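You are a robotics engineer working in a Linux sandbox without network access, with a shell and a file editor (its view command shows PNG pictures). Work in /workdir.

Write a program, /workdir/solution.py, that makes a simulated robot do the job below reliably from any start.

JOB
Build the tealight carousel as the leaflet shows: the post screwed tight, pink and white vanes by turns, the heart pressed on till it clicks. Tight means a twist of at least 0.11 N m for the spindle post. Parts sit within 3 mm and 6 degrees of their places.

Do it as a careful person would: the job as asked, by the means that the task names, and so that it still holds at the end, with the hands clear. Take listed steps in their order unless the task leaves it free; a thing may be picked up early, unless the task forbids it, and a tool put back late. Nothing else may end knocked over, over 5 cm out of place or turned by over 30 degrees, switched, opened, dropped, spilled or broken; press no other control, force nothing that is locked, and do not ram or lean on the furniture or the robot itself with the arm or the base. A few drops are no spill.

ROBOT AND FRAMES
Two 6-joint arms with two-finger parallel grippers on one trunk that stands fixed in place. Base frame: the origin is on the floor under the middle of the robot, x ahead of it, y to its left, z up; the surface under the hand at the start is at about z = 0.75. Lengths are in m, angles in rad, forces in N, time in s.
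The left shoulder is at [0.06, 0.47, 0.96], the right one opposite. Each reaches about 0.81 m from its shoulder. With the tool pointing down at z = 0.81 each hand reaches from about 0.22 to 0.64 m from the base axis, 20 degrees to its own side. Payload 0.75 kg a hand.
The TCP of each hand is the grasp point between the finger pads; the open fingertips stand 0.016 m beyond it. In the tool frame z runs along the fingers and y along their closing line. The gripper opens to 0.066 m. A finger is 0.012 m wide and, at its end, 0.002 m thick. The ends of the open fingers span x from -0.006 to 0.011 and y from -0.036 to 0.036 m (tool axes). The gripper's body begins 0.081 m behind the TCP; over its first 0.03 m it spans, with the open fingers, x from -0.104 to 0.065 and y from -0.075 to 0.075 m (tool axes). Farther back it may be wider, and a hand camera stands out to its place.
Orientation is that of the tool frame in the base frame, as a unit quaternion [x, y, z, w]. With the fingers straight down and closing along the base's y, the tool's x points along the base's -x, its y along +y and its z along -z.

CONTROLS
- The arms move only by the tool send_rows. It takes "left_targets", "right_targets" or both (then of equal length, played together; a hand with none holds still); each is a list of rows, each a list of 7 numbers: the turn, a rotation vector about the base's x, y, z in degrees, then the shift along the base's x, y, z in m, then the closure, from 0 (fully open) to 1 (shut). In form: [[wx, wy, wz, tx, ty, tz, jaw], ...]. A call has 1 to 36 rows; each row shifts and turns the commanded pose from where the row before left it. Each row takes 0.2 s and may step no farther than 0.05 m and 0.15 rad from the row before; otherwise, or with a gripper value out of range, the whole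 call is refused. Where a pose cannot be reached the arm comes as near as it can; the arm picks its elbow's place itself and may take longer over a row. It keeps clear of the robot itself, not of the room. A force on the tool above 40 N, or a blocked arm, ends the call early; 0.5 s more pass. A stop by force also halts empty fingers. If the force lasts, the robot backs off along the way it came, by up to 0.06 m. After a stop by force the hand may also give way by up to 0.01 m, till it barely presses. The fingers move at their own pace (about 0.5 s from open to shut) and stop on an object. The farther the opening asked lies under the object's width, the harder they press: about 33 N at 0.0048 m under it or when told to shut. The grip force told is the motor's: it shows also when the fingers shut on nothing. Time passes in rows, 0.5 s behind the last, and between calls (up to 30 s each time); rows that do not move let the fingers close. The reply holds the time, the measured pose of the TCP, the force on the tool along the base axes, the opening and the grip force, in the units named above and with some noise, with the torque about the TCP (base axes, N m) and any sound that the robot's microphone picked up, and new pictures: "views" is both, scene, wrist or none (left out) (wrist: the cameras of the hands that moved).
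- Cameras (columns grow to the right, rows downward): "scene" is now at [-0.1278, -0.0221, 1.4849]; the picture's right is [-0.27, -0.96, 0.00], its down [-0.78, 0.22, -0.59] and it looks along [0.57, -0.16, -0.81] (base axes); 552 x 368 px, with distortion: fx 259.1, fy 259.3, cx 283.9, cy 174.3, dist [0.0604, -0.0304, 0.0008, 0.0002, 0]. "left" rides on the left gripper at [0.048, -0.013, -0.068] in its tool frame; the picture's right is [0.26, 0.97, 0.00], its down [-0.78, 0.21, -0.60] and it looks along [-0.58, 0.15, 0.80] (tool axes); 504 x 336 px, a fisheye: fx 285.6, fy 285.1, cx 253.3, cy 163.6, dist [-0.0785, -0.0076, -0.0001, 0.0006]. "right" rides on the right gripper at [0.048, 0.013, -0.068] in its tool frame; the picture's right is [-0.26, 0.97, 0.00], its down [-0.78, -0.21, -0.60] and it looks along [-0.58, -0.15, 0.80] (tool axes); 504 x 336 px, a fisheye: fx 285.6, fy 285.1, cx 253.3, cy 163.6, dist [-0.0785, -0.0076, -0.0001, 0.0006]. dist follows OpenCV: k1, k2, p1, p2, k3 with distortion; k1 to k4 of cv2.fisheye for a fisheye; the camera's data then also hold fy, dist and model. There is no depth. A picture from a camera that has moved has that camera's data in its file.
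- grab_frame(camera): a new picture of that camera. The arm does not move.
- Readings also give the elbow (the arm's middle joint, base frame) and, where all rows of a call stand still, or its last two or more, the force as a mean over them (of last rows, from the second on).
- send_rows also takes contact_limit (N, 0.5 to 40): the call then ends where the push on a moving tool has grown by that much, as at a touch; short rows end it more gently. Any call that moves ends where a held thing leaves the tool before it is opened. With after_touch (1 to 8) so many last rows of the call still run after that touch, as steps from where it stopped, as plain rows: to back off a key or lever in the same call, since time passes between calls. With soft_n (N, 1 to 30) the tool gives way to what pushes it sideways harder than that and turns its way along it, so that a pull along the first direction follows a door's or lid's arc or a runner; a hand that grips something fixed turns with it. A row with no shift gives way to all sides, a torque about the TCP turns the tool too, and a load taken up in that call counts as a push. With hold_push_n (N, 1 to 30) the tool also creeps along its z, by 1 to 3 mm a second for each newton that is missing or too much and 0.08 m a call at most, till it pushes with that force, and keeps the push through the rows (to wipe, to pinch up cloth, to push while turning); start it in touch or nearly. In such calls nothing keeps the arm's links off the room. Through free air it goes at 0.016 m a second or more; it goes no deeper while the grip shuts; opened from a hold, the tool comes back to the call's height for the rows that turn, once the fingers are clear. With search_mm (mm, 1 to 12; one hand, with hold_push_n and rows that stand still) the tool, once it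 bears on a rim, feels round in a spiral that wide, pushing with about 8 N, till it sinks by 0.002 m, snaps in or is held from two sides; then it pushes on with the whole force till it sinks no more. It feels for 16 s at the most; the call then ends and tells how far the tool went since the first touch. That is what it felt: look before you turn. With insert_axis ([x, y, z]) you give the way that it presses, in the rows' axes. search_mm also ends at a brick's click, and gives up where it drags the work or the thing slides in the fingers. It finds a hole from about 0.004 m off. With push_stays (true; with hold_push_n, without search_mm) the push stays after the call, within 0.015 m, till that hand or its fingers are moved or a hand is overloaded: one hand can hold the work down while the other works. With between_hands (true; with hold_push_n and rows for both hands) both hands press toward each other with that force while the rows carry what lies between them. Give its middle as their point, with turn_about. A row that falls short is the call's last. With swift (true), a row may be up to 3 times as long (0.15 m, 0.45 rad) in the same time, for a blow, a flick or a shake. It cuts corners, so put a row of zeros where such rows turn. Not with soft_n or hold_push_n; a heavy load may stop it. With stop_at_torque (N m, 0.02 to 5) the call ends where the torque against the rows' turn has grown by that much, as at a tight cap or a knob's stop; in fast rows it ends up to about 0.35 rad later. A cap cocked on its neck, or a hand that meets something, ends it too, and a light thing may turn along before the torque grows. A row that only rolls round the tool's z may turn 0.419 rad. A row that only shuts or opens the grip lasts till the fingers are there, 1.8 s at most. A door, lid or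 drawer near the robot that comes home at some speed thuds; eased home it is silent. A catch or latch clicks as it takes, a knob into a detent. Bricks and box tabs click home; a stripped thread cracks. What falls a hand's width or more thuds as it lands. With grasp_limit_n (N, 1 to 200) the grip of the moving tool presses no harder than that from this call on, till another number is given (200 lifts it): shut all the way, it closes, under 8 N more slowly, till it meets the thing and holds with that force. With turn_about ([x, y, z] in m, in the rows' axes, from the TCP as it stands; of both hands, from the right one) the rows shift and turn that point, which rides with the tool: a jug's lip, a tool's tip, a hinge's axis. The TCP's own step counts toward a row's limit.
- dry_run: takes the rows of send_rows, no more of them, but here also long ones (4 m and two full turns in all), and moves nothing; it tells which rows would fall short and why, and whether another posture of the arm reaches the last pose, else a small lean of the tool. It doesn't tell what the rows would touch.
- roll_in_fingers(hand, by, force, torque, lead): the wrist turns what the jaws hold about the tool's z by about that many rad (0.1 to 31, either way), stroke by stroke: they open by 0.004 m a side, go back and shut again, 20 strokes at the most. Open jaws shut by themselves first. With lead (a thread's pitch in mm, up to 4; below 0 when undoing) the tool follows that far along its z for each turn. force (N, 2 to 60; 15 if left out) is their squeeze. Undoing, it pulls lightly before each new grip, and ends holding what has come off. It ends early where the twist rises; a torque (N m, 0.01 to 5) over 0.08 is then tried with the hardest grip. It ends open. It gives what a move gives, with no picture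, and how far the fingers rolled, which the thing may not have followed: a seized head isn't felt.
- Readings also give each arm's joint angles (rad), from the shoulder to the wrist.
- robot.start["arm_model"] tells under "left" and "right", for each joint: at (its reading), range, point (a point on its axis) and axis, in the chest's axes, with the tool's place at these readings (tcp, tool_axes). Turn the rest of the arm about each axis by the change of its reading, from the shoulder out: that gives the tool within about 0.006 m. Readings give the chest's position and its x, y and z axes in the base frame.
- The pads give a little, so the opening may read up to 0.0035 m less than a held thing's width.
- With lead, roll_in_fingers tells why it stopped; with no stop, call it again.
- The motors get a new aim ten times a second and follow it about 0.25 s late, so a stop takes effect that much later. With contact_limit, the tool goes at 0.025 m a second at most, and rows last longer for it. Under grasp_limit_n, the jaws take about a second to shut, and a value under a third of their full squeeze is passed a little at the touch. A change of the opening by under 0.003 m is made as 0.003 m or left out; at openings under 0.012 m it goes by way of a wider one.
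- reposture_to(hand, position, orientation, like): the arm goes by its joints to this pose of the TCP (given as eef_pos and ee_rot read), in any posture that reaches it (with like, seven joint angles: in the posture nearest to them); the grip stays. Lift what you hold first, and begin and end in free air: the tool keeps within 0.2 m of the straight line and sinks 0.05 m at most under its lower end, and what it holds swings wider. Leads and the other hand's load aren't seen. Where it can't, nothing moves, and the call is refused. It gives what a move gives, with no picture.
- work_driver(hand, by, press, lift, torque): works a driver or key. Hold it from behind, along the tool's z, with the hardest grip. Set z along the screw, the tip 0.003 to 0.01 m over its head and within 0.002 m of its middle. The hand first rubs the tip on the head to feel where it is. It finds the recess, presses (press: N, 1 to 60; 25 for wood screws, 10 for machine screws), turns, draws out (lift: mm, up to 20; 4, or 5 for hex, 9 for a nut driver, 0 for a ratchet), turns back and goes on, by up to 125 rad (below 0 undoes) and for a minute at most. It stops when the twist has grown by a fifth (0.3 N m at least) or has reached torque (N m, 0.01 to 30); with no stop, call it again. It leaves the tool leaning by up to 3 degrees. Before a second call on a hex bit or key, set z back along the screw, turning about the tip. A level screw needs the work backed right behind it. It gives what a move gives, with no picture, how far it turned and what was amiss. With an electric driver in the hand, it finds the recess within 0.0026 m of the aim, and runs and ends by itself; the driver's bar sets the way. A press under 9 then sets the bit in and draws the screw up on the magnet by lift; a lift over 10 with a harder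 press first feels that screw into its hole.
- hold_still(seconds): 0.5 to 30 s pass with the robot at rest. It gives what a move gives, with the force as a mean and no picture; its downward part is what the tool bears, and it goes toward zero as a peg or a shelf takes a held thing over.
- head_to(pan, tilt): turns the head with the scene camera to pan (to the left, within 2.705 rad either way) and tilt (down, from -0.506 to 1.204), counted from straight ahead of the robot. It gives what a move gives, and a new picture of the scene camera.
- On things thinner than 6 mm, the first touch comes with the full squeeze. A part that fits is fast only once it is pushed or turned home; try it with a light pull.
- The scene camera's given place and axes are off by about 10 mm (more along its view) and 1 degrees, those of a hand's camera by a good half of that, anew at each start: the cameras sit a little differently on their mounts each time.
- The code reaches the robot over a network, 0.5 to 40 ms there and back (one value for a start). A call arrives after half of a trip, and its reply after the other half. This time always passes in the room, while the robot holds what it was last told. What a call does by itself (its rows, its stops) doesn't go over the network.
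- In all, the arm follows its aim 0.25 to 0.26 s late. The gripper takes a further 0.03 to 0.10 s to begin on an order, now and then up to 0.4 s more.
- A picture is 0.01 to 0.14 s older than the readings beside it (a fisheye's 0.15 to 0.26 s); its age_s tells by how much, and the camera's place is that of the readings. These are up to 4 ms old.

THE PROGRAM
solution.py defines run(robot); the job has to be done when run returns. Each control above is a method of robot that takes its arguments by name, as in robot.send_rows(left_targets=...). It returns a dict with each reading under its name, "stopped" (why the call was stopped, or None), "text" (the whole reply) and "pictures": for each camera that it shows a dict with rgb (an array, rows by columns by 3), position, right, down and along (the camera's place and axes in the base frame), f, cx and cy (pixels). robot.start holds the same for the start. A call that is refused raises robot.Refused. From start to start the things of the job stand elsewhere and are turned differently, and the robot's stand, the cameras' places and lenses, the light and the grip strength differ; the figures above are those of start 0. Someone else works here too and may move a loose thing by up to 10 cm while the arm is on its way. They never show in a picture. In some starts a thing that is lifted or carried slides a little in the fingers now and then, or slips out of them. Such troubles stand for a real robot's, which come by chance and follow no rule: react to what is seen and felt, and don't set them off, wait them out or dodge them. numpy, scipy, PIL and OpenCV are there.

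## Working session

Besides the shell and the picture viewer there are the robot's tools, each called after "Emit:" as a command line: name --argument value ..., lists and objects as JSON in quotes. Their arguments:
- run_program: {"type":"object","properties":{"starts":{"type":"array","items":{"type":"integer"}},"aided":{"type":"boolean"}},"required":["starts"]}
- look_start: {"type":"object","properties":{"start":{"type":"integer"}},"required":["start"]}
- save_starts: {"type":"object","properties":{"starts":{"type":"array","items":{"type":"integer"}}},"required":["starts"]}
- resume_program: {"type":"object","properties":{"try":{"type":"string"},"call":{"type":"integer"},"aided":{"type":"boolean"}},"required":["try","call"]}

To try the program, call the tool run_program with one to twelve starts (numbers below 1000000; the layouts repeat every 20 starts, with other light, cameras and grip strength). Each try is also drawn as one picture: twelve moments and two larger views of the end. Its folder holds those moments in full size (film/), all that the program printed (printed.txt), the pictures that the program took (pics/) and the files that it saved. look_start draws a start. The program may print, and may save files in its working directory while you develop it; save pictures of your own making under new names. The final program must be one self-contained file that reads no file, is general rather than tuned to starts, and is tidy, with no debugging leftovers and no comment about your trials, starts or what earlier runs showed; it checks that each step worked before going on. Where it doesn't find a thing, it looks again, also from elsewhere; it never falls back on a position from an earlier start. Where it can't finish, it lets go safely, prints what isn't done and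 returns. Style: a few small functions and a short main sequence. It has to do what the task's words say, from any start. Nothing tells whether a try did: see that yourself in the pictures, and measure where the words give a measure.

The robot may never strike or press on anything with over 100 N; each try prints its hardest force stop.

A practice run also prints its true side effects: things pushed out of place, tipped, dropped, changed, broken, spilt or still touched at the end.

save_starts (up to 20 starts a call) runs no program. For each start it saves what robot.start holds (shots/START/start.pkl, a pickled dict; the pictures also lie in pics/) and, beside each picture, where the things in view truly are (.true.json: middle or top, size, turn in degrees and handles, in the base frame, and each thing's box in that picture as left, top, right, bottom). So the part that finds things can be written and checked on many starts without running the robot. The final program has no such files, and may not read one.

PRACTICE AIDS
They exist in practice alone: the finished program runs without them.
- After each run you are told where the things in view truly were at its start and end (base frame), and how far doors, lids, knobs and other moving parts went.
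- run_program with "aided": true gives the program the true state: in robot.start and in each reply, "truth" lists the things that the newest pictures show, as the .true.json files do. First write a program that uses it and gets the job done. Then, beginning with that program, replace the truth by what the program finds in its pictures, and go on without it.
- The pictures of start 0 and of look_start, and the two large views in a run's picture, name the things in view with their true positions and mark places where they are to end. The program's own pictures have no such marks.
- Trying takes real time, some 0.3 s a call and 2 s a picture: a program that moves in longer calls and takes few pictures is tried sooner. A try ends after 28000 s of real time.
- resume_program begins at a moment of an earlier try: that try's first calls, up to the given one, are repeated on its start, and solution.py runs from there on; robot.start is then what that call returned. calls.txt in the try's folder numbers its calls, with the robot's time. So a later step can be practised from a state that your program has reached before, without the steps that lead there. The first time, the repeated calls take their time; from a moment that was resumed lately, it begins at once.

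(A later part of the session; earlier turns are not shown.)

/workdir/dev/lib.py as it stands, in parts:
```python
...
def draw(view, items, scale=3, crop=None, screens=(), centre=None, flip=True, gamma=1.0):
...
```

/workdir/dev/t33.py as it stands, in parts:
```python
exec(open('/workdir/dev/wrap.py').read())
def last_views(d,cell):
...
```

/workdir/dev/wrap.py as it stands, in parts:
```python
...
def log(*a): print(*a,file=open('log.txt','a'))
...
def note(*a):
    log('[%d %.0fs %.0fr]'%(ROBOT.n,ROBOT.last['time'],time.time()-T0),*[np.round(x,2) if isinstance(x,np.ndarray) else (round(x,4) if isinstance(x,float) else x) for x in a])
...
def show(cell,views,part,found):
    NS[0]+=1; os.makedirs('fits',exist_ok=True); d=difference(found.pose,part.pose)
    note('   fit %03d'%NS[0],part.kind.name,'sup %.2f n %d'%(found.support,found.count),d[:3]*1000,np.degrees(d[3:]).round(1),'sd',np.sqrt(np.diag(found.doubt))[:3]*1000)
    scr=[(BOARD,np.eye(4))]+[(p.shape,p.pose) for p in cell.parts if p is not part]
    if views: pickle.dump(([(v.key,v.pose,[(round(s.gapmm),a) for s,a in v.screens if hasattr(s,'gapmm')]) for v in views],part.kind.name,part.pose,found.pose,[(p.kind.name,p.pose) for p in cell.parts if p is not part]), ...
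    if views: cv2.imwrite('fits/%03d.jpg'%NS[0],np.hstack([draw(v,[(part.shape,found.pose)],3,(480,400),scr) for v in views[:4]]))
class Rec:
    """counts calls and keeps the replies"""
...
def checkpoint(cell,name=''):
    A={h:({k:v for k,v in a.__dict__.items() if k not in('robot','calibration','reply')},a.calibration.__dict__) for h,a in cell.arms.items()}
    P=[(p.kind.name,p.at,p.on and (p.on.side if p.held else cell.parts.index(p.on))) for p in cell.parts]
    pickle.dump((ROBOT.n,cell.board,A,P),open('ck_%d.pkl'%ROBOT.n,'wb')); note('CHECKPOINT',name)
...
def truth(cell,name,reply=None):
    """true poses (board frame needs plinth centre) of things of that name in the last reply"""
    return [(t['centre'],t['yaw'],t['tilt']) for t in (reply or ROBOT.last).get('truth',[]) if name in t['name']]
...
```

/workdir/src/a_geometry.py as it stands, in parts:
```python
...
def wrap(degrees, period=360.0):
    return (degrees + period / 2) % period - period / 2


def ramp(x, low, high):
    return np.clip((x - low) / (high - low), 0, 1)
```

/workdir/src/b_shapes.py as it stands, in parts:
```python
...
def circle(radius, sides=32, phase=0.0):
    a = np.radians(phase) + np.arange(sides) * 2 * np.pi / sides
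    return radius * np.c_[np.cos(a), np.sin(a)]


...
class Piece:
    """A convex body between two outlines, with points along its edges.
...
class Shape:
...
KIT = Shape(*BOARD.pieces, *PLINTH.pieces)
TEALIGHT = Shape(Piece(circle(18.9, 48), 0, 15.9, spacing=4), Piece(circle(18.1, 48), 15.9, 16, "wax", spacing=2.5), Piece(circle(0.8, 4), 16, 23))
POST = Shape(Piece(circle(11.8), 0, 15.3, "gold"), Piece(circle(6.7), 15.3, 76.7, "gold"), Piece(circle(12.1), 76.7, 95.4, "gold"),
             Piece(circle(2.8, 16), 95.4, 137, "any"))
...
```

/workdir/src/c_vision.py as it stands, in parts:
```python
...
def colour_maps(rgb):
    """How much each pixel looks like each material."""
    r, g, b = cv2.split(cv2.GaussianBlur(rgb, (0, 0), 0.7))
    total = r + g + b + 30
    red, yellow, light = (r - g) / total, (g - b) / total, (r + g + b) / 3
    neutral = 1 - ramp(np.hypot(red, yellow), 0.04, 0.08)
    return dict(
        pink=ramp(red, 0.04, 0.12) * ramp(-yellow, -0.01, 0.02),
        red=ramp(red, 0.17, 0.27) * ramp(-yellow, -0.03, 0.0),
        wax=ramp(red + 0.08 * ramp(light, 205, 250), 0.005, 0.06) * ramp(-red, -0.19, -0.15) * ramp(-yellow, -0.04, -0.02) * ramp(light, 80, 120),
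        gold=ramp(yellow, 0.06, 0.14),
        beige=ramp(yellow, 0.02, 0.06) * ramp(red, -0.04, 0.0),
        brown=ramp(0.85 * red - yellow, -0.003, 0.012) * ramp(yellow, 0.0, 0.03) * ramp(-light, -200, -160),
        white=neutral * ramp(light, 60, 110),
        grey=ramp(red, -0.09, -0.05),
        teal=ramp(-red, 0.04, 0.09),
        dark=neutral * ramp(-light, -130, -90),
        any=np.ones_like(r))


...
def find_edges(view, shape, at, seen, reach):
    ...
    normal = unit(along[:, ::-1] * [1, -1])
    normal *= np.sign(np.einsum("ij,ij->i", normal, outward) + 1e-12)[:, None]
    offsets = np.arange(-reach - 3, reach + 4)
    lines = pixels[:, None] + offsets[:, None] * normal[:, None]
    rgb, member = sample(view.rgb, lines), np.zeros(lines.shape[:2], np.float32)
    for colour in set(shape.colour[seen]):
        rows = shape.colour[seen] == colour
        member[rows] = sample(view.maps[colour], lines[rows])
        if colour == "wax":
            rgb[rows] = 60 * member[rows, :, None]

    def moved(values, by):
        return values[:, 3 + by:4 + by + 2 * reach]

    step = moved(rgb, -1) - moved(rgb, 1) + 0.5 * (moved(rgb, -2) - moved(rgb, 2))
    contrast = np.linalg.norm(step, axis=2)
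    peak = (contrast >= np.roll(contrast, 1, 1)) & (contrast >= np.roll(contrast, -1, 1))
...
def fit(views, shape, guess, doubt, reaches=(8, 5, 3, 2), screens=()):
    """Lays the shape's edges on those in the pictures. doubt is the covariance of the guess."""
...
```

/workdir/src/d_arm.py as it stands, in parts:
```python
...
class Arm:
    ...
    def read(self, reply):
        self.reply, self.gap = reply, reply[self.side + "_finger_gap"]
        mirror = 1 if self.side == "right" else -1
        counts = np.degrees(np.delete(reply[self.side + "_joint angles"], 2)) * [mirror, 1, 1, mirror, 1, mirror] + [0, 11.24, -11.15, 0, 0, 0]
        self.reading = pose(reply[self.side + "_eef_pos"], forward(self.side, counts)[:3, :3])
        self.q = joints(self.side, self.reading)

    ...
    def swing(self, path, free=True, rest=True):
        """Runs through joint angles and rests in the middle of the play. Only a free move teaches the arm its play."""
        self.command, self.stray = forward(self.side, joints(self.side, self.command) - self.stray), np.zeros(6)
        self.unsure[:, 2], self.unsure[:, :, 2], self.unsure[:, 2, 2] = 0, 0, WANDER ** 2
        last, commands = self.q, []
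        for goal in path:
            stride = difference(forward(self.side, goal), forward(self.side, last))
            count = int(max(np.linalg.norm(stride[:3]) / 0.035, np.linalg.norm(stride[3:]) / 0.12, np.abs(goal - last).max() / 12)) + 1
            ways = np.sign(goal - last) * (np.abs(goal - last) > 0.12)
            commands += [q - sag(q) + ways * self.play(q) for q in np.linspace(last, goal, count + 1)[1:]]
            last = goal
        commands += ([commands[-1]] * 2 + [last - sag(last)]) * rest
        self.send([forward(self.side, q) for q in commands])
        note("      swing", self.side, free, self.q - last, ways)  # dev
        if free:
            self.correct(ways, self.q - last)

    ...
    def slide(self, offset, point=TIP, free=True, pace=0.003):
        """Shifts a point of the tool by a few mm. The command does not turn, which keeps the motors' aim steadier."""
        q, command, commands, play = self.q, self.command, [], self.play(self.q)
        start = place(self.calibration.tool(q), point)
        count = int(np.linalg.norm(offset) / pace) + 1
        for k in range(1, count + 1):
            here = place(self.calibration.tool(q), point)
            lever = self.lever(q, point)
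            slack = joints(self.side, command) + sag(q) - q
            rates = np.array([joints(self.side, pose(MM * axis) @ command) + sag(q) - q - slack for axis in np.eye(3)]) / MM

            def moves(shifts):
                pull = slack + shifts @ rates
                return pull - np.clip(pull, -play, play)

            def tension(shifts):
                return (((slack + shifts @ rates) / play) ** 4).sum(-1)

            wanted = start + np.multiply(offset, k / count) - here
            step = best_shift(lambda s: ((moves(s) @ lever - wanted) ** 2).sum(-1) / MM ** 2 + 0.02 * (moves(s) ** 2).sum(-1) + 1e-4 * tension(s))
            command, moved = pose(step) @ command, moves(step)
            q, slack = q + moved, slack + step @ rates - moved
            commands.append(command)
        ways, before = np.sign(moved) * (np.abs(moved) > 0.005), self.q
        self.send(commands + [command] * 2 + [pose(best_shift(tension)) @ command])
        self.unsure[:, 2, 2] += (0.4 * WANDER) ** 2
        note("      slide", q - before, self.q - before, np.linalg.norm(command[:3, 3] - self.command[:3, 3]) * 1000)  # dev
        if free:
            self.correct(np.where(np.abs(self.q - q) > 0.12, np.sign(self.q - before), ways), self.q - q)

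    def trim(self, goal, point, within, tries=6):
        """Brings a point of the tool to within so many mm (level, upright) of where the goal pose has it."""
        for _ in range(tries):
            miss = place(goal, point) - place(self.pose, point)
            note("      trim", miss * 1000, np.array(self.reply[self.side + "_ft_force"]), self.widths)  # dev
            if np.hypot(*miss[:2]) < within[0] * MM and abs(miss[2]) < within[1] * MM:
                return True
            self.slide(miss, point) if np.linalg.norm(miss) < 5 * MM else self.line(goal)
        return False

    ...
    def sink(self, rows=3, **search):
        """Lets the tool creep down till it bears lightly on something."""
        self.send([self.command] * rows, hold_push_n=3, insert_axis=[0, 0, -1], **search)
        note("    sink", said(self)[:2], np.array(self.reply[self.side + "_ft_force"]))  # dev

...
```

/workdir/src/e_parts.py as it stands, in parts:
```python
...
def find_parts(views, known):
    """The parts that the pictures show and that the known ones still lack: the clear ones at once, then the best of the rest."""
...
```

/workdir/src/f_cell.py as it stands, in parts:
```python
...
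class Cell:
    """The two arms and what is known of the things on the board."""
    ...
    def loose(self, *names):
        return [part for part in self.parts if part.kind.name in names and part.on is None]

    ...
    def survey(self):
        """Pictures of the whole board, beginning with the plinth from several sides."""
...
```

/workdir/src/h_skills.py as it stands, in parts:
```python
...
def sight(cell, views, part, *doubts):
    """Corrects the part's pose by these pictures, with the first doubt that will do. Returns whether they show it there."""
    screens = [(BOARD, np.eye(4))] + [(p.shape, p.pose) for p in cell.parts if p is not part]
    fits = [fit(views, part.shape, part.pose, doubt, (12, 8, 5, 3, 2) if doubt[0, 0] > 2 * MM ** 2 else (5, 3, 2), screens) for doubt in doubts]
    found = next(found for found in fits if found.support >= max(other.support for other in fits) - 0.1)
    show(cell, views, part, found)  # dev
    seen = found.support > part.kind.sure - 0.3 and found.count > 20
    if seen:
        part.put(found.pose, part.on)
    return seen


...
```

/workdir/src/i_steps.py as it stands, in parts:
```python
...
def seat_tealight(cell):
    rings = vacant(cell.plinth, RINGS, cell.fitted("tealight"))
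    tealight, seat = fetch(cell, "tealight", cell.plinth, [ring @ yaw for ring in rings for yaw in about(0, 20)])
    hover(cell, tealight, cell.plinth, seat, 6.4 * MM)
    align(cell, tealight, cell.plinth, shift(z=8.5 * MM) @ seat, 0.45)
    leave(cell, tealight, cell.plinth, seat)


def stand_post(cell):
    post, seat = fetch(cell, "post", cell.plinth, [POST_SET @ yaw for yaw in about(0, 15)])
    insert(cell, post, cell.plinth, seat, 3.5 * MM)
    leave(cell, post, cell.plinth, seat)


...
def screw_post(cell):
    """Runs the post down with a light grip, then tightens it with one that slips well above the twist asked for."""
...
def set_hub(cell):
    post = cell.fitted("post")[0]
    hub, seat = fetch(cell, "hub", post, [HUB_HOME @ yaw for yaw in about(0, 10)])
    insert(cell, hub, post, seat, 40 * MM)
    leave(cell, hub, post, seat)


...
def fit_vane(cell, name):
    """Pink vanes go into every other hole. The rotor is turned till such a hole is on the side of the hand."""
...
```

View /workdir/v/a.png

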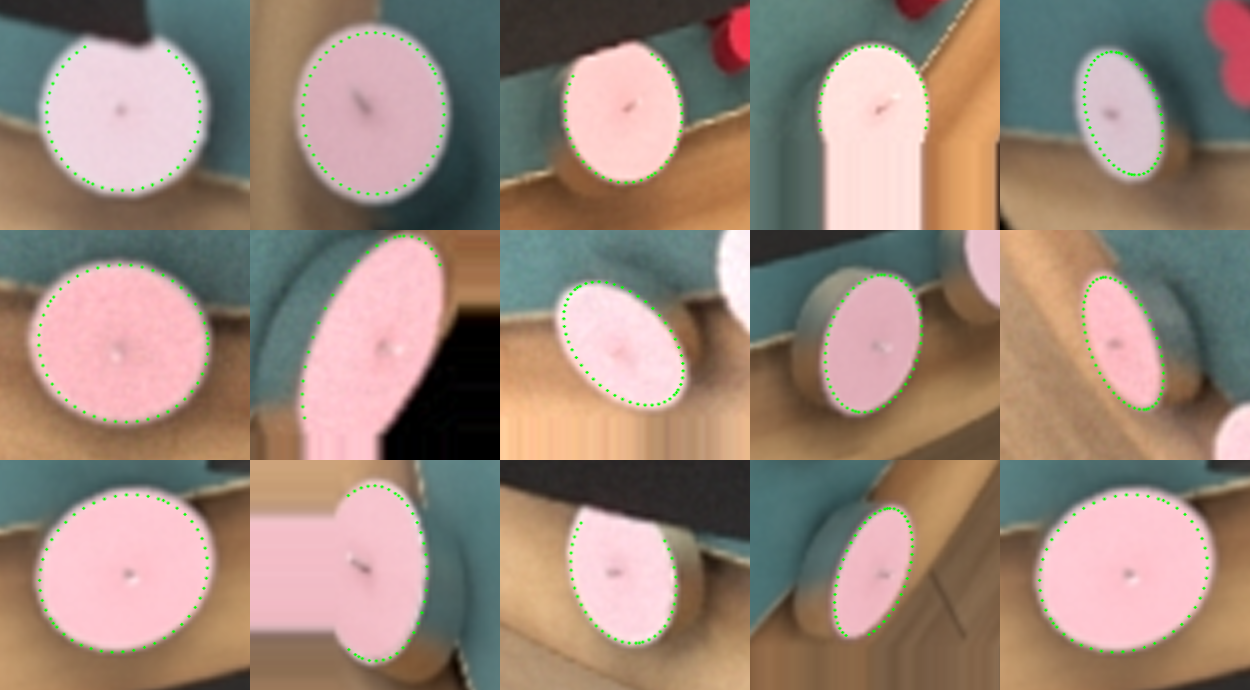

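```bash
cd /workdir && export OMP_NUM_THREADS=1 && python - <<'E'
def sub(fn,a,b):
    s=open(fn).read(); assert s.count(a)==1,(fn,a); open(fn,'w').write(s.replace(a,b))
sub('src/c_vision.py','''        wax=ramp(red + 0.08''','''        wax=ramp(light, 110, 150) * ramp(-yellow, -0.03, -0.005) * ramp(-red, -0.14, -0.1) * ramp(red, -0.05, -0.02),
        rosy=ramp(red + 0.08''')
sub('src/c_vision.py','if colour == "wax":','if colour == "rosy":')
sub('src/b_shapes.py','Piece(circle(18.1, 48), 15.9, 16, "wax", spacing=2.5), Piece(circle(0.8, 4), 16, 23))\n','Piece(circle(18.7, 48), 15.9, 16, "wax", spacing=2.5), Piece(circle(0.8, 4), 16, 23))\nWAX = Shape(Piece(circle(18.0, 64), 15.9, 16, "rosy"))\n')
sub('src/h_skills.py','''    fits = [fit(views, part.shape,''','''    shape = WAX if part.shape is TEALIGHT and part.on else part.shape
    fits = [fit(views, shape,''')
sub('dev/wrap.py',"draw(v,[(part.shape,found.pose)]","draw(v,[(WAX if part.shape is TEALIGHT and part.on else part.shape,found.pose)]")
sub('src/d_arm.py','''        note("      slide", q - before, self.q - before, np.linalg.norm(command[:3, 3] - self.command[:3, 3]) * 1000)  # dev
''','')
sub('src/d_arm.py','''        note("      swing", self.side, free, self.q - last, ways)  # dev
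''','')
sub('src/d_arm.py',''', np.array(self.reply[self.side + "_ft_force"]), self.widths)''',''', np.array(self.reply[self.side + "_ft_force"]))''')
E
cat > solution.py <<'E'
exec(open('/workdir/dev/wrap.py').read())
import traceback
def run(robot):
    cell=Cell(Rec(robot)); views=cell.survey(); note('surveyed'); cell.parts=[cell.plinth]+find_parts(views,[cell.plinth]); note('found',len(cell.parts)); checkpoint(cell,'survey')
    try:
        for k in range(7):
            try:
                if cell.loose('tealight'): seat_tealight(cell)
            except Trouble as t:
                note('TROUBLE',t,truth(cell,'tealight'))
                if 'sit' not in str(t): raise
        stand_post(cell); screw_post(cell); set_hub(cell)
        for n in VANE_NAMES:
            for k in range(3): fit_vane(cell,n)
    except Exception: log(traceback.format_exc()); print(traceback.format_exc()[-100:])
    checkpoint(cell,'end')
E
```

```text
(no output)
```

Emit:
run_program --starts '[40,43,46,47]' --aided true

```text
start 40: the program ran to its end; ended at 139 s after 75 calls; force stops 0; side effects: none; picture: runs/029_start40/film.png
truly, at the start (base frame, m): pink tealight middle [0.386, 0.081, 0.77], turned -117.0 degrees; pink tealight middle [0.346, -0.031, 0.77], turned -105.0 degrees; pink tealight middle [0.318, -0.108, 0.77], turned -34.0 degrees; pink tealight middle [0.305, -0.192, 0.77], turned 0.0 degrees; rotor hub middle [0.543, -0.379, 0.768], turned -10.0 degrees; pink vane middle [0.459, -0.179, 0.77], turned -10.0 degrees; white vane middle [0.552, 0.16, 0.77], turned 55.0 degrees; pink vane middle [0.456, 0.167, 0.78], turned 0.0 degrees; white vane middle [0.515, -0.29, 0.77], turned 7.0 degrees; pink vane middle [0.449, -0.438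, 0.766], turned -162.0 degrees; white vane middle [0.501, 0.248, 0.77], turned 149.0 degrees; spindle post middle [0.58, 0.085, 0.828], turned -90.0 degrees; heart finial middle [0.378, -0.389, 0.767], turned -99.0 degrees; carousel kit board middle [0.47, -0.065, 0.764], turned -90.0 degrees; carousel plinth middle [0.49, -0.065, 0.775], turned -90.0 degrees
truly, at the end (base frame, m): pink tealight middle [0.386, 0.081, 0.77], turned -117.0 degrees; pink tealight middle [0.346, -0.031, 0.77], turned -105.0 degrees; pink tealight middle [0.452, -0.103, 0.786], turned -41.0 degrees; pink tealight middle [0.305, -0.192, 0.77], turned 0.0 degrees; rotor hub middle [0.543, -0.379, 0.768], turned -10.0 degrees; pink vane middle [0.459, -0.179, 0.77], turned -10.0 degrees; pink vane middle [0.456, 0.167, 0.78], turned 0.0 degrees; white vane middle [0.515, -0.29, 0.77], turned 7.0 degrees; pink vane middle [0.449, -0.438, 0.766], turned -162.0 degrees; white vane middle [0.501, 0.248, 0.77], turned 149.0 degrees; spindle post middle [0.58, 0.085, 0.828], turned -90.0 degrees; heart finial middle [0.378, -0.389, 0.767], turned -99.0 degrees; carousel plinth middle [0.49, -0.065, 0.775], turned -90.0 degrees; carousel kit board middle [0.47, -0.065, 0.764], turned -90.0 degrees; carousel leaflet middle [0.789, -0.062, 0.883], turned -93.0 degrees
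ot where it should be" % part.kind.name)
<run_path>.Trouble: the tealight is not where it should be

start 43: the program ran to its end; ended at 1499 s after 673 calls; force stops 0; side effects: carousel vane is still touched; picture: runs/029_start43/film.png
truly, at the start (base frame, m): pink tealight middle [0.357, 0.12, 0.77], turned 18.0 degrees; pink tealight middle [0.402, 0.058, 0.77], turned 22.0 degrees; pink tealight middle [0.341, -0.093, 0.768], turned 79.0 degrees; pink tealight middle [0.351, -0.152, 0.77], turned -109.0 degrees; rotor hub middle [0.605, -0.346, 0.768], turned -105.0 degrees; pink vane middle [0.573, -0.143, 0.77], turned -33.0 degrees; white vane middle [0.552, 0.143, 0.77], turned -26.0 degrees; pink vane middle [0.513, 0.235, 0.77], turned -36.0 degrees; white vane middle [0.506, -0.247, 0.78], turned 0.0 degrees; pink vane middle [0.488, -0.367, 0.77], turned -168.0 degrees; white vane middle [0.603, 0.29, 0.77], turned -94.0 degrees; spindle post middle [0.63, 0.135, 0.828], turned -90.0 degrees; heart finial middle [0.428, -0.183, 0.767], turned 176.0 degrees; carousel kit board middle [0.52, -0.015, 0.764], turned -90.0 degrees; carousel plinth middle [0.54, -0.015, 0.775], turned -90.0 degrees
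truly, at the end (base frame, m): pink tealight middle [0.574, -0.054, 0.786], turned 35.0 degrees; pink tealight middle [0.499, -0.052, 0.786], turned -2.0 degrees; pink tealight middle [0.501, 0.023, 0.786], turned 144.0 degrees; pink tealight middle [0.576, 0.022, 0.786], turned -72.0 degrees; rotor hub middle [0.538, -0.015, 0.887], turned 13.0 degrees; pink vane middle [0.482, -0.027, 0.897], turned -167.0 degrees; white vane middle [0.523, -0.069, 0.916], turned -108.0 degrees; pink vane middle [0.557, 0.039, 0.896], turned 69.0 degrees; white vane middle [0.506, -0.247, 0.78], turned 0.0 degrees; pink vane middle [0.577, -0.057, 0.896], turned -47.0 degrees; white vane middle [0.603, 0.29, 0.77], turned -93.0 degrees; spindle post middle [0.538, -0.015, 0.849], turned -103.0 degrees; heart finial middle [0.428, -0.183, 0.767], turned 176.0 degrees; carousel plinth middle [0.538, -0.015, 0.775], turned -91.0 degrees; carousel kit board middle [0.52, -0.015, 0.764], turned -90.0 degrees; carousel leaflet middle [0.832, 0.028, 0.883], turned -92.0 degrees
 where it should be" % part.kind.name)
<run_path>.Trouble: the white vane is not where it should be

start 46: the program ran to its end; ended at 1097 s after 454 calls; force stops 0; side effects: none; picture: runs/029_start46/film.png
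truly, at the start (base frame, m): pink tealight middle [0.36, 0.165, 0.77], turned -49.0 degrees; pink tealight middle [0.33, 0.075, 0.77], turned 123.0 degrees; pink tealight middle [0.329, 0.008, 0.77], turned 30.0 degrees; pink tealight middle [0.359, -0.069, 0.77], turned 23.0 degrees; rotor hub middle [0.58, -0.301, 0.768], turned -13.0 degrees; pink vane middle [0.47, -0.103, 0.77], turned -172.0 degrees; white vane middle [0.402, 0.233, 0.77], turned 8.0 degrees; pink vane middle [0.551, 0.309, 0.77], turned 85.0 degrees; white vane middle [0.456, -0.197, 0.78], turned 0.0 degrees; pink vane middle [0.481, -0.291, 0.77], turned 86.0 degrees; white vane middle [0.468, 0.36, 0.77], turned -48.0 degrees; spindle post middle [0.58, 0.185, 0.828], turned -90.0 degrees; heart finial middle [0.623, 0.11, 0.767], turned 38.0 degrees; carousel plinth middle [0.49, 0.035, 0.775], turned -90.0 degrees; carousel kit board middle [0.47, 0.035, 0.764], turned -90.0 degrees
truly, at the end (base frame, m): pink tealight middle [0.526, -0.004, 0.786], turned -144.0 degrees; pink tealight middle [0.45, -0.001, 0.786], turned 117.0 degrees; pink tealight middle [0.451, 0.075, 0.786], turned 42.0 degrees; pink tealight middle [0.527, 0.073, 0.786], turned 42.0 degrees; rotor hub middle [0.58, -0.301, 0.768], turned -13.0 degrees; pink vane middle [0.47, -0.103, 0.77], turned -171.0 degrees; white vane middle [0.402, 0.233, 0.77], turned 7.0 degrees; pink vane middle [0.551, 0.309, 0.77], turned 86.0 degrees; white vane middle [0.456, -0.197, 0.78], turned 0.0 degrees; pink vane middle [0.48, -0.291, 0.77], turned 86.0 degrees; white vane middle [0.468, 0.36, 0.77], turned -48.0 degrees; spindle post middle [0.488, 0.036, 0.849], turned -108.0 degrees; heart finial middle [0.624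, 0.11, 0.767], turned 38.0 degrees; carousel plinth middle [0.488, 0.036, 0.775], turned -91.0 degrees; carousel kit board middle [0.47, 0.035, 0.764], turned -90.0 degrees; carousel leaflet middle [0.775, 0.021, 0.883], turned -94.0 degrees
st
    raise Trouble("the post does not get tight")
<run_path>.Trouble: the post does not get tight

start 47: the program ran to its end; ended at 192 s after 105 calls; force stops 0; side effects: none; picture: runs/029_start47/film.png
truly, at the start (base frame, m): pink tealight middle [0.418, 0.132, 0.77], turned -114.0 degrees; pink tealight middle [0.416, 0.004, 0.77], turned -76.0 degrees; pink tealight middle [0.394, -0.097, 0.77], turned 113.0 degrees; pink tealight middle [0.415, -0.176, 0.77], turned -60.0 degrees; rotor hub middle [0.64, -0.189, 0.768], turned -146.0 degrees; pink vane middle [0.506, -0.185, 0.78], turned 0.0 degrees; white vane middle [0.501, 0.108, 0.77], turned -173.0 degrees; pink vane middle [0.506, 0.217, 0.78], turned 0.0 degrees; white vane middle [0.506, -0.247, 0.78], turned 0.0 degrees; pink vane middle [0.546, -0.368, 0.764], turned -114.0 degrees; white vane middle [0.555, 0.342, 0.764], turned 117.0 degrees; spindle post middle [0.63, 0.135, 0.828], turned -90.0 degrees; heart finial middle [0.425, -0.264, 0.767], turned 114.0 degrees; carousel kit board middle [0.52, -0.015, 0.764], turned -90.0 degrees; carousel plinth middle [0.54, -0.015, 0.775], turned -90.0 degrees
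truly, at the end (base frame, m): pink tealight middle [0.418, 0.132, 0.77], turned -114.0 degrees; pink tealight middle [0.502, -0.053, 0.786], turned -84.0 degrees; pink tealight middle [0.503, 0.023, 0.789], turned 166.0 degrees; pink tealight middle [0.415, -0.176, 0.77], turned -60.0 degrees; rotor hub middle [0.64, -0.189, 0.768], turned -146.0 degrees; pink vane middle [0.506, -0.185, 0.78], turned 0.0 degrees; white vane middle [0.501, 0.108, 0.77], turned -173.0 degrees; pink vane middle [0.506, 0.217, 0.78], turned 0.0 degrees; white vane middle [0.506, -0.247, 0.78], turned 0.0 degrees; pink vane middle [0.546, -0.368, 0.764], turned -114.0 degrees; white vane middle [0.555, 0.342, 0.764], turned 117.0 degrees; spindle post middle [0.63, 0.135, 0.828], turned -90.0 degrees; heart finial middle [0.425, -0.264, 0.767], turned 114.0 degrees; carousel kit board middle [0.52, -0.015, 0.764], turned -90.0 degrees; carousel plinth middle [0.54, -0.015, 0.775], turned -90.0 degrees; carousel leaflet middle [0.818, -0.041, 0.883], turned -86.0 degrees
ot where it should be" % part.kind.name)
<run_path>.Trouble: the tealight is not where it should be
```

```bash
cd /workdir; for s in 40 47; do echo "== $s"; grep -v "trim\|^ \|^Trace\|^<run" runs/029_start$s/log.txt | cut -c1-200 | (head -2; tail -n 7); done; echo == 46; grep "stroke\|sink\|DONE\|TROUBLE" runs/029_start46/log.txt | cut -c1-190 | sed -n '1,9p;24,46p'
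```

```text
== 40
[41 77s 64r] surveyed
[41 77s 76r] found 14
== 47
[41 78s 69r] surveyed
[41 78s 83r] found 13
== 46
[68 130s 118r] DONE tealight [-38.83  39.16  15.1 ] [([0.36, 0.165, 0.77], -49.0, 0), ([0.33, 0.075, 0.77], 123.0, 0), ([0.452, 0.073, 0.786], 44.0, 0), ([0.359, -0.069, 0.77], 22.0, 0)] [([
[103 189s 172r] DONE tealight [37.59 39.36 15.17] [([0.36, 0.165, 0.77], -49.0, 0), ([0.33, 0.075, 0.77], 123.0, 0), ([0.452, 0.073, 0.786], 44.0, 0), ([0.528, 0.073, 0.786], 43.0, 0)] [([0.
[129 234s 218r] DONE tealight [-37.92 -38.52  15.33] [([0.36, 0.165, 0.77], -49.0, 0), ([0.452, -0.003, 0.786], 118.0, 0), ([0.452, 0.073, 0.786], 44.0, 0), ([0.528, 0.073, 0.786], 43.0, 0)]
[157 284s 267r] DONE tealight [ 38.44 -38.28  15.96] [([0.528, -0.003, 0.786], -143.0, 0), ([0.452, -0.003, 0.786], 118.0, 0), ([0.452, 0.073, 0.786], 44.0, 0), ([0.528, 0.073, 0.786], 43.0,
[187 352s 338r]     sink ['the left tool went since the first touch: [-0.0021, 0.0017, -0.0019]'] [ 7.8 -5.6  6.1]
[208 396s 408r]     sink ['the left tool went since the first touch: [-0.0009, 0.0017, -0.0019]'] [-7.8  6.9  4.8]
[219 427s 460r]     sink ['the left tool went since the first touch: [-0.0012, 0.001, -0.0021]'] [-6.8  6.   4.6]
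[228 444s 489r]     sink ['the left tool went since the first touch: [-0.0001, 0.0006, -0.0033]', 'stopped in row 3 (left hand): it sank and bears again, or is held from two sides; the comma
[232 449s 498r] DONE post [ 0.07  0.29 29.09] [([0.49, 0.035, 0.857], -105.0, 0)] [([0.49, 0.035, 0.775], -90.0, 0)]
[311 710s 790r]   stroke 7 0.2065 [ 0.42  0.31 24.7 ] 0.0243 [([0.49, 0.035, 0.851], -2.0, 0)] [([0.49, 0.035, 0.775], -90.0, 0)]
[315 726s 809r]   stroke 7 0.0393 [ 0.42  0.31 24.7 ] 0.0243 [([0.49, 0.035, 0.85], -115.0, 0)] [([0.49, 0.035, 0.775], -90.0, 0)]
[321 744s 832r]   stroke 7 0.1992 [ 0.48  0.3  23.09] 0.0243 [([0.49, 0.035, 0.85], 132.0, 0)] [([0.49, 0.035, 0.775], -90.0, 0)]
[325 760s 853r]   stroke 7 0.0326 [ 0.48  0.3  23.09] 0.0243 [([0.49, 0.035, 0.85], 20.0, 0)] [([0.49, 0.035, 0.775], -90.0, 0)]
[329 776s 877r]   stroke 7 0.1904 [ 0.48  0.3  23.09] 0.0246 [([0.49, 0.035, 0.849], -87.0, 0)] [([0.49, 0.035, 0.775], -90.0, 0)]
[333 791s 897r]   stroke 7 0.2483 [ 0.48  0.3  23.09] 0.0246 [([0.49, 0.035, 0.849], -90.0, 0)] [([0.49, 0.035, 0.775], -90.0, 0)]
[338 803s 907r]   stroke 0 0.0711 [ 0.32  0.17 21.98] 0.0365 [([0.49, 0.035, 0.849], -90.0, 0)] [([0.49, 0.035, 0.775], -90.0, 0)]
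[344 815s 918r]   stroke 17 0.1396 [ 0.32  0.17 21.98] 0.024 [([0.49, 0.035, 0.849], -103.0, 0)] [([0.49, 0.035, 0.776], -90.0, 0)]
[348 829s 938r]   stroke 7 0.2028 [ 0.32  0.17 21.98] 0.0246 [([0.49, 0.035, 0.849], -103.0, 0)] [([0.49, 0.035, 0.775], -90.0, 0)]
[353 841s 947r]   stroke 0 0.0944 [ 0.39  0.3  21.6 ] 0.0367 [([0.49, 0.035, 0.849], -103.0, 0)] [([0.49, 0.035, 0.775], -90.0, 0)]
[358 851s 959r]   stroke 17 -0.0201 [ 0.39  0.3  21.6 ] 0.0243 [([0.49, 0.035, 0.849], -106.0, 0)] [([0.49, 0.035, 0.775], -90.0, 0)]
[362 866s 976r]   stroke 7 -0.0024 [ 0.39  0.3  21.6 ] 0.0246 [([0.49, 0.035, 0.849], -106.0, 0)] [([0.49, 0.035, 0.775], -90.0, 0)]
[368 878s 986r]   stroke 0 0.0984 [ 0.33  0.15 21.38] 0.0367 [([0.49, 0.035, 0.849], -106.0, 0)] [([0.49, 0.035, 0.775], -90.0, 0)]
[372 888s 995r]   stroke 17 0.1513 [ 0.33  0.15 21.38] 0.024 [([0.489, 0.035, 0.849], -107.0, 0)] [([0.489, 0.035, 0.776], -91.0, 0)]
[376 902s 1010r]   stroke 7 0.2804 [ 0.33  0.15 21.38] 0.0246 [([0.489, 0.035, 0.849], -107.0, 0)] [([0.489, 0.035, 0.775], -91.0, 0)]
[382 915s 1022r]   stroke 0 0.114 [ 0.56 -0.   21.41] 0.0367 [([0.489, 0.035, 0.849], -107.0, 0)] [([0.489, 0.035, 0.775], -91.0, 0)]
[386 924s 1036r]   stroke 17 0.1514 [ 0.56 -0.   21.41] 0.024 [([0.489, 0.035, 0.849], -107.0, 0)] [([0.489, 0.035, 0.776], -91.0, 0)]
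[390 938s 1052r]   stroke 7 0.206 [ 0.56 -0.   21.41] 0.0246 [([0.489, 0.035, 0.849], -107.0, 0)] [([0.489, 0.035, 0.776], -91.0, 0)]
[397 953s 1064r]   stroke 0 0.1297 [ 0.48  0.2  21.32] 0.0367 [([0.489, 0.035, 0.849], -107.0, 0)] [([0.489, 0.035, 0.775], -91.0, 0)]
[401 962s 1075r]   stroke 17 0.0981 [ 0.48  0.2  21.32] 0.024 [([0.489, 0.035, 0.849], -108.0, 0)] [([0.489, 0.035, 0.776], -91.0, 0)]
[405 976s 1091r]   stroke 7 0.169 [ 0.48  0.2  21.32] 0.0246 [([0.489, 0.035, 0.849], -108.0, 0)] [([0.489, 0.035, 0.775], -91.0, 0)]
[411 990s 1101r]   stroke 0 0.0715 [ 0.5   0.23 21.29] 0.0367 [([0.489, 0.035, 0.849], -108.0, 0)] [([0.489, 0.035, 0.775], -91.0, 0)]
[415 999s 1109r]   stroke 17 -0.0324 [ 0.5   0.23 21.29] 0.024 [([0.489, 0.035, 0.849], -108.0, 0)] [([0.489, 0.035, 0.775], -91.0, 0)]
```

```bash
cd /workdir && grep "sink\|DONE\|TROUBLE\|plan\|spun\|screwed\|laying" runs/029_start43/log.txt | sed 's/stopped in row.*measured one//; s/tool went since the first touch//' | cut -c1-170; grep stroke runs/029_start43/log.txt | tail -n 7 | cut -c1-150;  grep -v "trim\|^ \|^Trace\|^<run" runs/029_start43/log.txt | tail -n 8 | cut -c1-150
```

```text
[41 78s 78r] plan tealight right True 14 gap 0.049 roll 0 [-138.01   73.45   -0.42] 0 [-38.18 -38.18  16.  ] 0
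[71 134s 127r] DONE tealight [-38.75 -38.25  14.83] [([0.357, 0.12, 0.77], 18.0, 0), ([0.502, -0.052, 0.786], -1.0, 0), ([0.341, -0.093, 0.768], 79.0, 23), ([0.351, -0.15
[71 134s 127r] plan tealight right True 15 gap 0.049 roll 0 [-182.9   135.71   -0.41] 1 [ 38.42 -38.16  16.14] 0
[107 196s 184r] DONE tealight [ 37.94 -38.88  15.4 ] [([0.578, -0.053, 0.786], 37.0, 0), ([0.502, -0.052, 0.786], -1.0, 0), ([0.341, -0.093, 0.768], 79.0, 23), ([0.351, -
[107 196s 184r] plan tealight left True 50 gap 0.049 roll 0 [-194.93  -77.62   -2.73] -3 [-37.76  38.24  16.21] 0
[130 241s 229r] DONE tealight [-38.04  38.38  15.2 ] [([0.578, -0.053, 0.786], 37.0, 0), ([0.502, -0.052, 0.786], -1.0, 0), ([0.502, 0.022, 0.786], 145.0, 0), ([0.351, -0
[130 241s 229r] plan tealight left True 63 gap 0.049 roll 0 [-189.13 -136.95   -0.9 ] 0 [38.5  38.83 16.43] 0
[157 289s 275r] DONE tealight [37.97 38.72 15.06] [([0.578, -0.053, 0.786], 37.0, 0), ([0.502, -0.052, 0.786], -1.0, 0), ([0.502, 0.022, 0.786], 145.0, 0), ([0.578, 0.023
[157 289s 275r] plan post left True 70 gap 0.0352 roll 0 [ 90.09 150.62   0.4 ] 0 [-0.4   1.03 29.15] 0
[179 346s 340r]     sink ['the left : [-0.0014, 0.0016, -0.0013]'] [ 9.6 -9.3  4.6]
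[201 382s 401r]     sink ['the left : [0.0002, 0.0007, -0.0036]', ''] [ 4.1 -3.9  3.6]
[205 388s 411r] DONE post [-0.08  0.42 28.83] [([0.538, -0.013, 0.857], -101.0, 0)] [([0.538, -0.013, 0.775], -90.0, 0)]
[368 835s 911r] CHECKPOINT screwed
[368 835s 911r] plan hub right True 22 gap 0.066 roll 0 [  65.31 -331.63    0.63] 0 [ -3.86  -0.87 119.78] 0
[390 898s 979r]     sink ['the right : [0.0007, -0.0001, -0.0004]'] [-1.4 -1.8  9.2]
[394 904s 987r] DONE hub [-0.2   0.34 98.17] [([0.537, -0.015, 0.887], 15.0, 1)] [([0.537, -0.016, 0.775], -91.0, 0)]
[394 904s 988r] plan pink vane right False 35 gap 0.0236 roll 0 [   2.3  -110.07    7.75] -74 [-125.99  -44.8    13.74] -50
[416 946s 1027r]   laying [  0.1    1.01   2.     1.05 -12.95  14.12] [2.1 3.6 0.9]
[422 956s 1037r] plan pink vane right True 5 gap 0.0206 roll 0 [-123.43  -44.81   13.13] -38 [-17.51 -15.81 137.64] 0
[457 1021s 1102r]     sink ['the right : [-0.0004, 0.0011, -0.0133]', ''] [-2.5 -2.7  1.7]
[461 1026s 1110r] DONE pink vane [11.21 18.81 18.61] [([0.484, -0.036, 0.894], -159.0, 6), ([0.513, 0.235, 0.77], -36.0, 75), ([0.488, -0.367, 0.77], -168.0, 75)] [([0.53
[461 1026s 1110r] plan pink vane right False 35 gap 0.0236 roll 0 [ -17.53 -343.71    7.89] -74 [-125.99  -44.8    13.74] -50
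[484 1071s 1144r]   laying [ -0.42   0.44   2.09  -1.88 -16.73  10.85] [2.1 2.3 1.8]
[490 1083s 1153r] plan pink vane right True 5 gap 0.0206 roll 0 [-122.98  -44.84   13.24] -38 [-16.02 -17.38 136.4 ] 0
[496 1102s 1166r] spun right -89.9571 50.6964 65.0718 85.7927
[498 1107s 1170r] spun to 88.7575 [([0.537, -0.016, 0.887], -31.0, 3)]
[498 1107s 1170r] CHECKPOINT spun
[505 1129s 1185r] spun left -37.8501 -1.3568 47.8501 50.9074
[507 1134s 1189r] spun to 52.5855 [([0.537, -0.016, 0.887], -67.0, 3)]
[507 1134s 1189r] CHECKPOINT spun
[535 1190s 1243r]     sink ['the right : [-0.0011, 0.0001, -0.014]', ''] [2.7 1.5 4.2]
[539 1196s 1250r] DONE pink vane [-21.72   0.1   18.75] [([0.514, 0.037, 0.896], 114.0, 3), ([0.513, 0.235, 0.77], -36.0, 75), ([0.503, -0.062, 0.895], -126.0, 4)] [([0.5
[539 1196s 1251r] plan pink vane left False 32 gap 0.0236 roll -12 [-56.09 270.55   6.89] -74 [-158.48  341.07   13.74] -50
[562 1237s 1284r]   laying [ 0.65  1.07  1.62 -0.65 -9.15 10.82] [-1.8  2.6  2.7]
[568 1248s 1294r] plan pink vane left True 5 gap 0.0206 roll 0 [-156.02  341.63   12.96] -37 [-17.14  14.5  136.77] -1
[575 1270s 1318r] spun left 139.9993 -96.4507 102.6539 146.4048
[577 1275s 1324r] spun to 140.62 [([0.537, -0.016, 0.887], 21.0, 1)]
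[577 1275s 1324r] CHECKPOINT spun
[585 1299s 1347r] spun right 53.1167 -9.5503 63.1167 -166.2633
[587 1302s 1351r] spun to -171.7265 [([0.537, -0.016, 0.887], 68.0, 1)]
[587 1302s 1351r] CHECKPOINT spun
[611 1371s 1446r]     sink ['the left : [0.0026, 0.0034, -0.0006]'] [ 12.9 -14.5   3.2]
[615 1377s 1459r] DONE pink vane [ 10.45 -18.96  18.94] [([0.508, -0.064, 0.897], -121.0, 2), ([0.511, 0.036, 0.895], 119.0, 5), ([0.595, -0.016, 0.896], -1.0, 3)] [([0.5
[615 1377s 1460r] plan white vane left False 34 gap 0.0236 roll -12 [-20.21 172.31   7.09] -74 [-125.99  -44.8    13.74] -50
[640 1427s 1506r]   laying [ 0.77  0.38  2.69 -4.89 -7.28 -0.76] [ 2.1 -3.  -0.2]
[646 1436s 1515r] plan white vane right True 4 gap 0.0206 roll 0 [-125.23  -45.02   13.3 ] -38 [ -9.88 -18.91 137.8 ] 0
[652 1455s 1531r] spun left -50.0116 -31.0673 60.0116 128.5201
[654 1458s 1534r] spun to -107.6686 [([0.538, -0.015, 0.887], 13.0, 1)]
[654 1458s 1534r] CHECKPOINT spun
[339 766s 833r]   stroke 17 0.1402 [-0.19  0.14 21.94] 0.0242 [([0.537, -0.014, 0.849], -103.0, 0)] [([0.537, -0.014, 0.776], -91.0, 0)]
[343 778s 851r]   stroke 7 0.2881 [-0.19  0.14 21.94] 0.0245 [([0.537, -0.014, 0.849], -103.0, 0)] [([0.537, -0.014, 0.775], -91.0, 0)]
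[348 789s 861r]   stroke 0 0.0794 [-0.11  0.09 21.74] 0.0366 [([0.537, -0.014, 0.849], -103.0, 0)] [([0.537, -0.014, 0.775], -91.0, 0)]
[352 798s 872r]   stroke 17 0.0861 [-0.11  0.09 21.74] 0.0242 [([0.537, -0.015, 0.849], -103.0, 0)] [([0.537, -0.015, 0.776], -91.0, 0)]
[356 811s 888r]   stroke 7 0.2673 [-0.11  0.09 21.74] 0.0245 [([0.536, -0.015, 0.849], -103.0, 0)] [([0.536, -0.015, 0.776], -91.0, 0)]
[362 823s 899r]   stroke 0 -0.0773 [-0.15  0.2  22.01] 0.0366 [([0.536, -0.015, 0.849], -103.0, 0)] [([0.536, -0.015, 0.775], -91.0, 0)]
[366 832s 909r]   stroke 17 0.1241 [-0.15  0.2  22.01] 0.0242 [([0.536, -0.015, 0.849], -103.0, 0)] [([0.536, -0.015, 0.775], -91.0, 0)]
[661 1476s 1547r]    fit 157 white vane sup 0.98 n 152 [-0.02 -0.61 -0.3 ] [ 0.3 -0.4  0.4] sd [0.51 0.21 0.55]
[661 1476s 1547r]    fit 158 white vane sup 0.94 n 336 [-0.04  0.32  0.23] [ 0.1 -0.1  0. ] sd [0.15 0.1  0.14]
[667 1485s 1553r] gripped white vane right 0.009 0.0096 33.1 [ 0.19 -0.21  0.36  1.85 -2.91 -0.66]
[669 1488s 1557r]    fit 159 white vane sup 0.84 n 46 [-0.07  0.01  0.25] [ 0.2 -0.5  0.3] sd [0.44 0.2  0.43]
[673 1499s 1567r]    fit 160 hub sup 0.79 n 246 [-0.23 -0.44 -0.07] [-0.5  0.3  0.4] sd [0.13 0.12 0.11]
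[673 1499s 1567r]    fit 161 white vane sup 0.42 n 169 [ 0.25 -0.08  0.52] [ 0.2 -0.1 -0.4] sd [0.13 0.16 0.14]

[673 1499s 1567r] CHECKPOINT end
```

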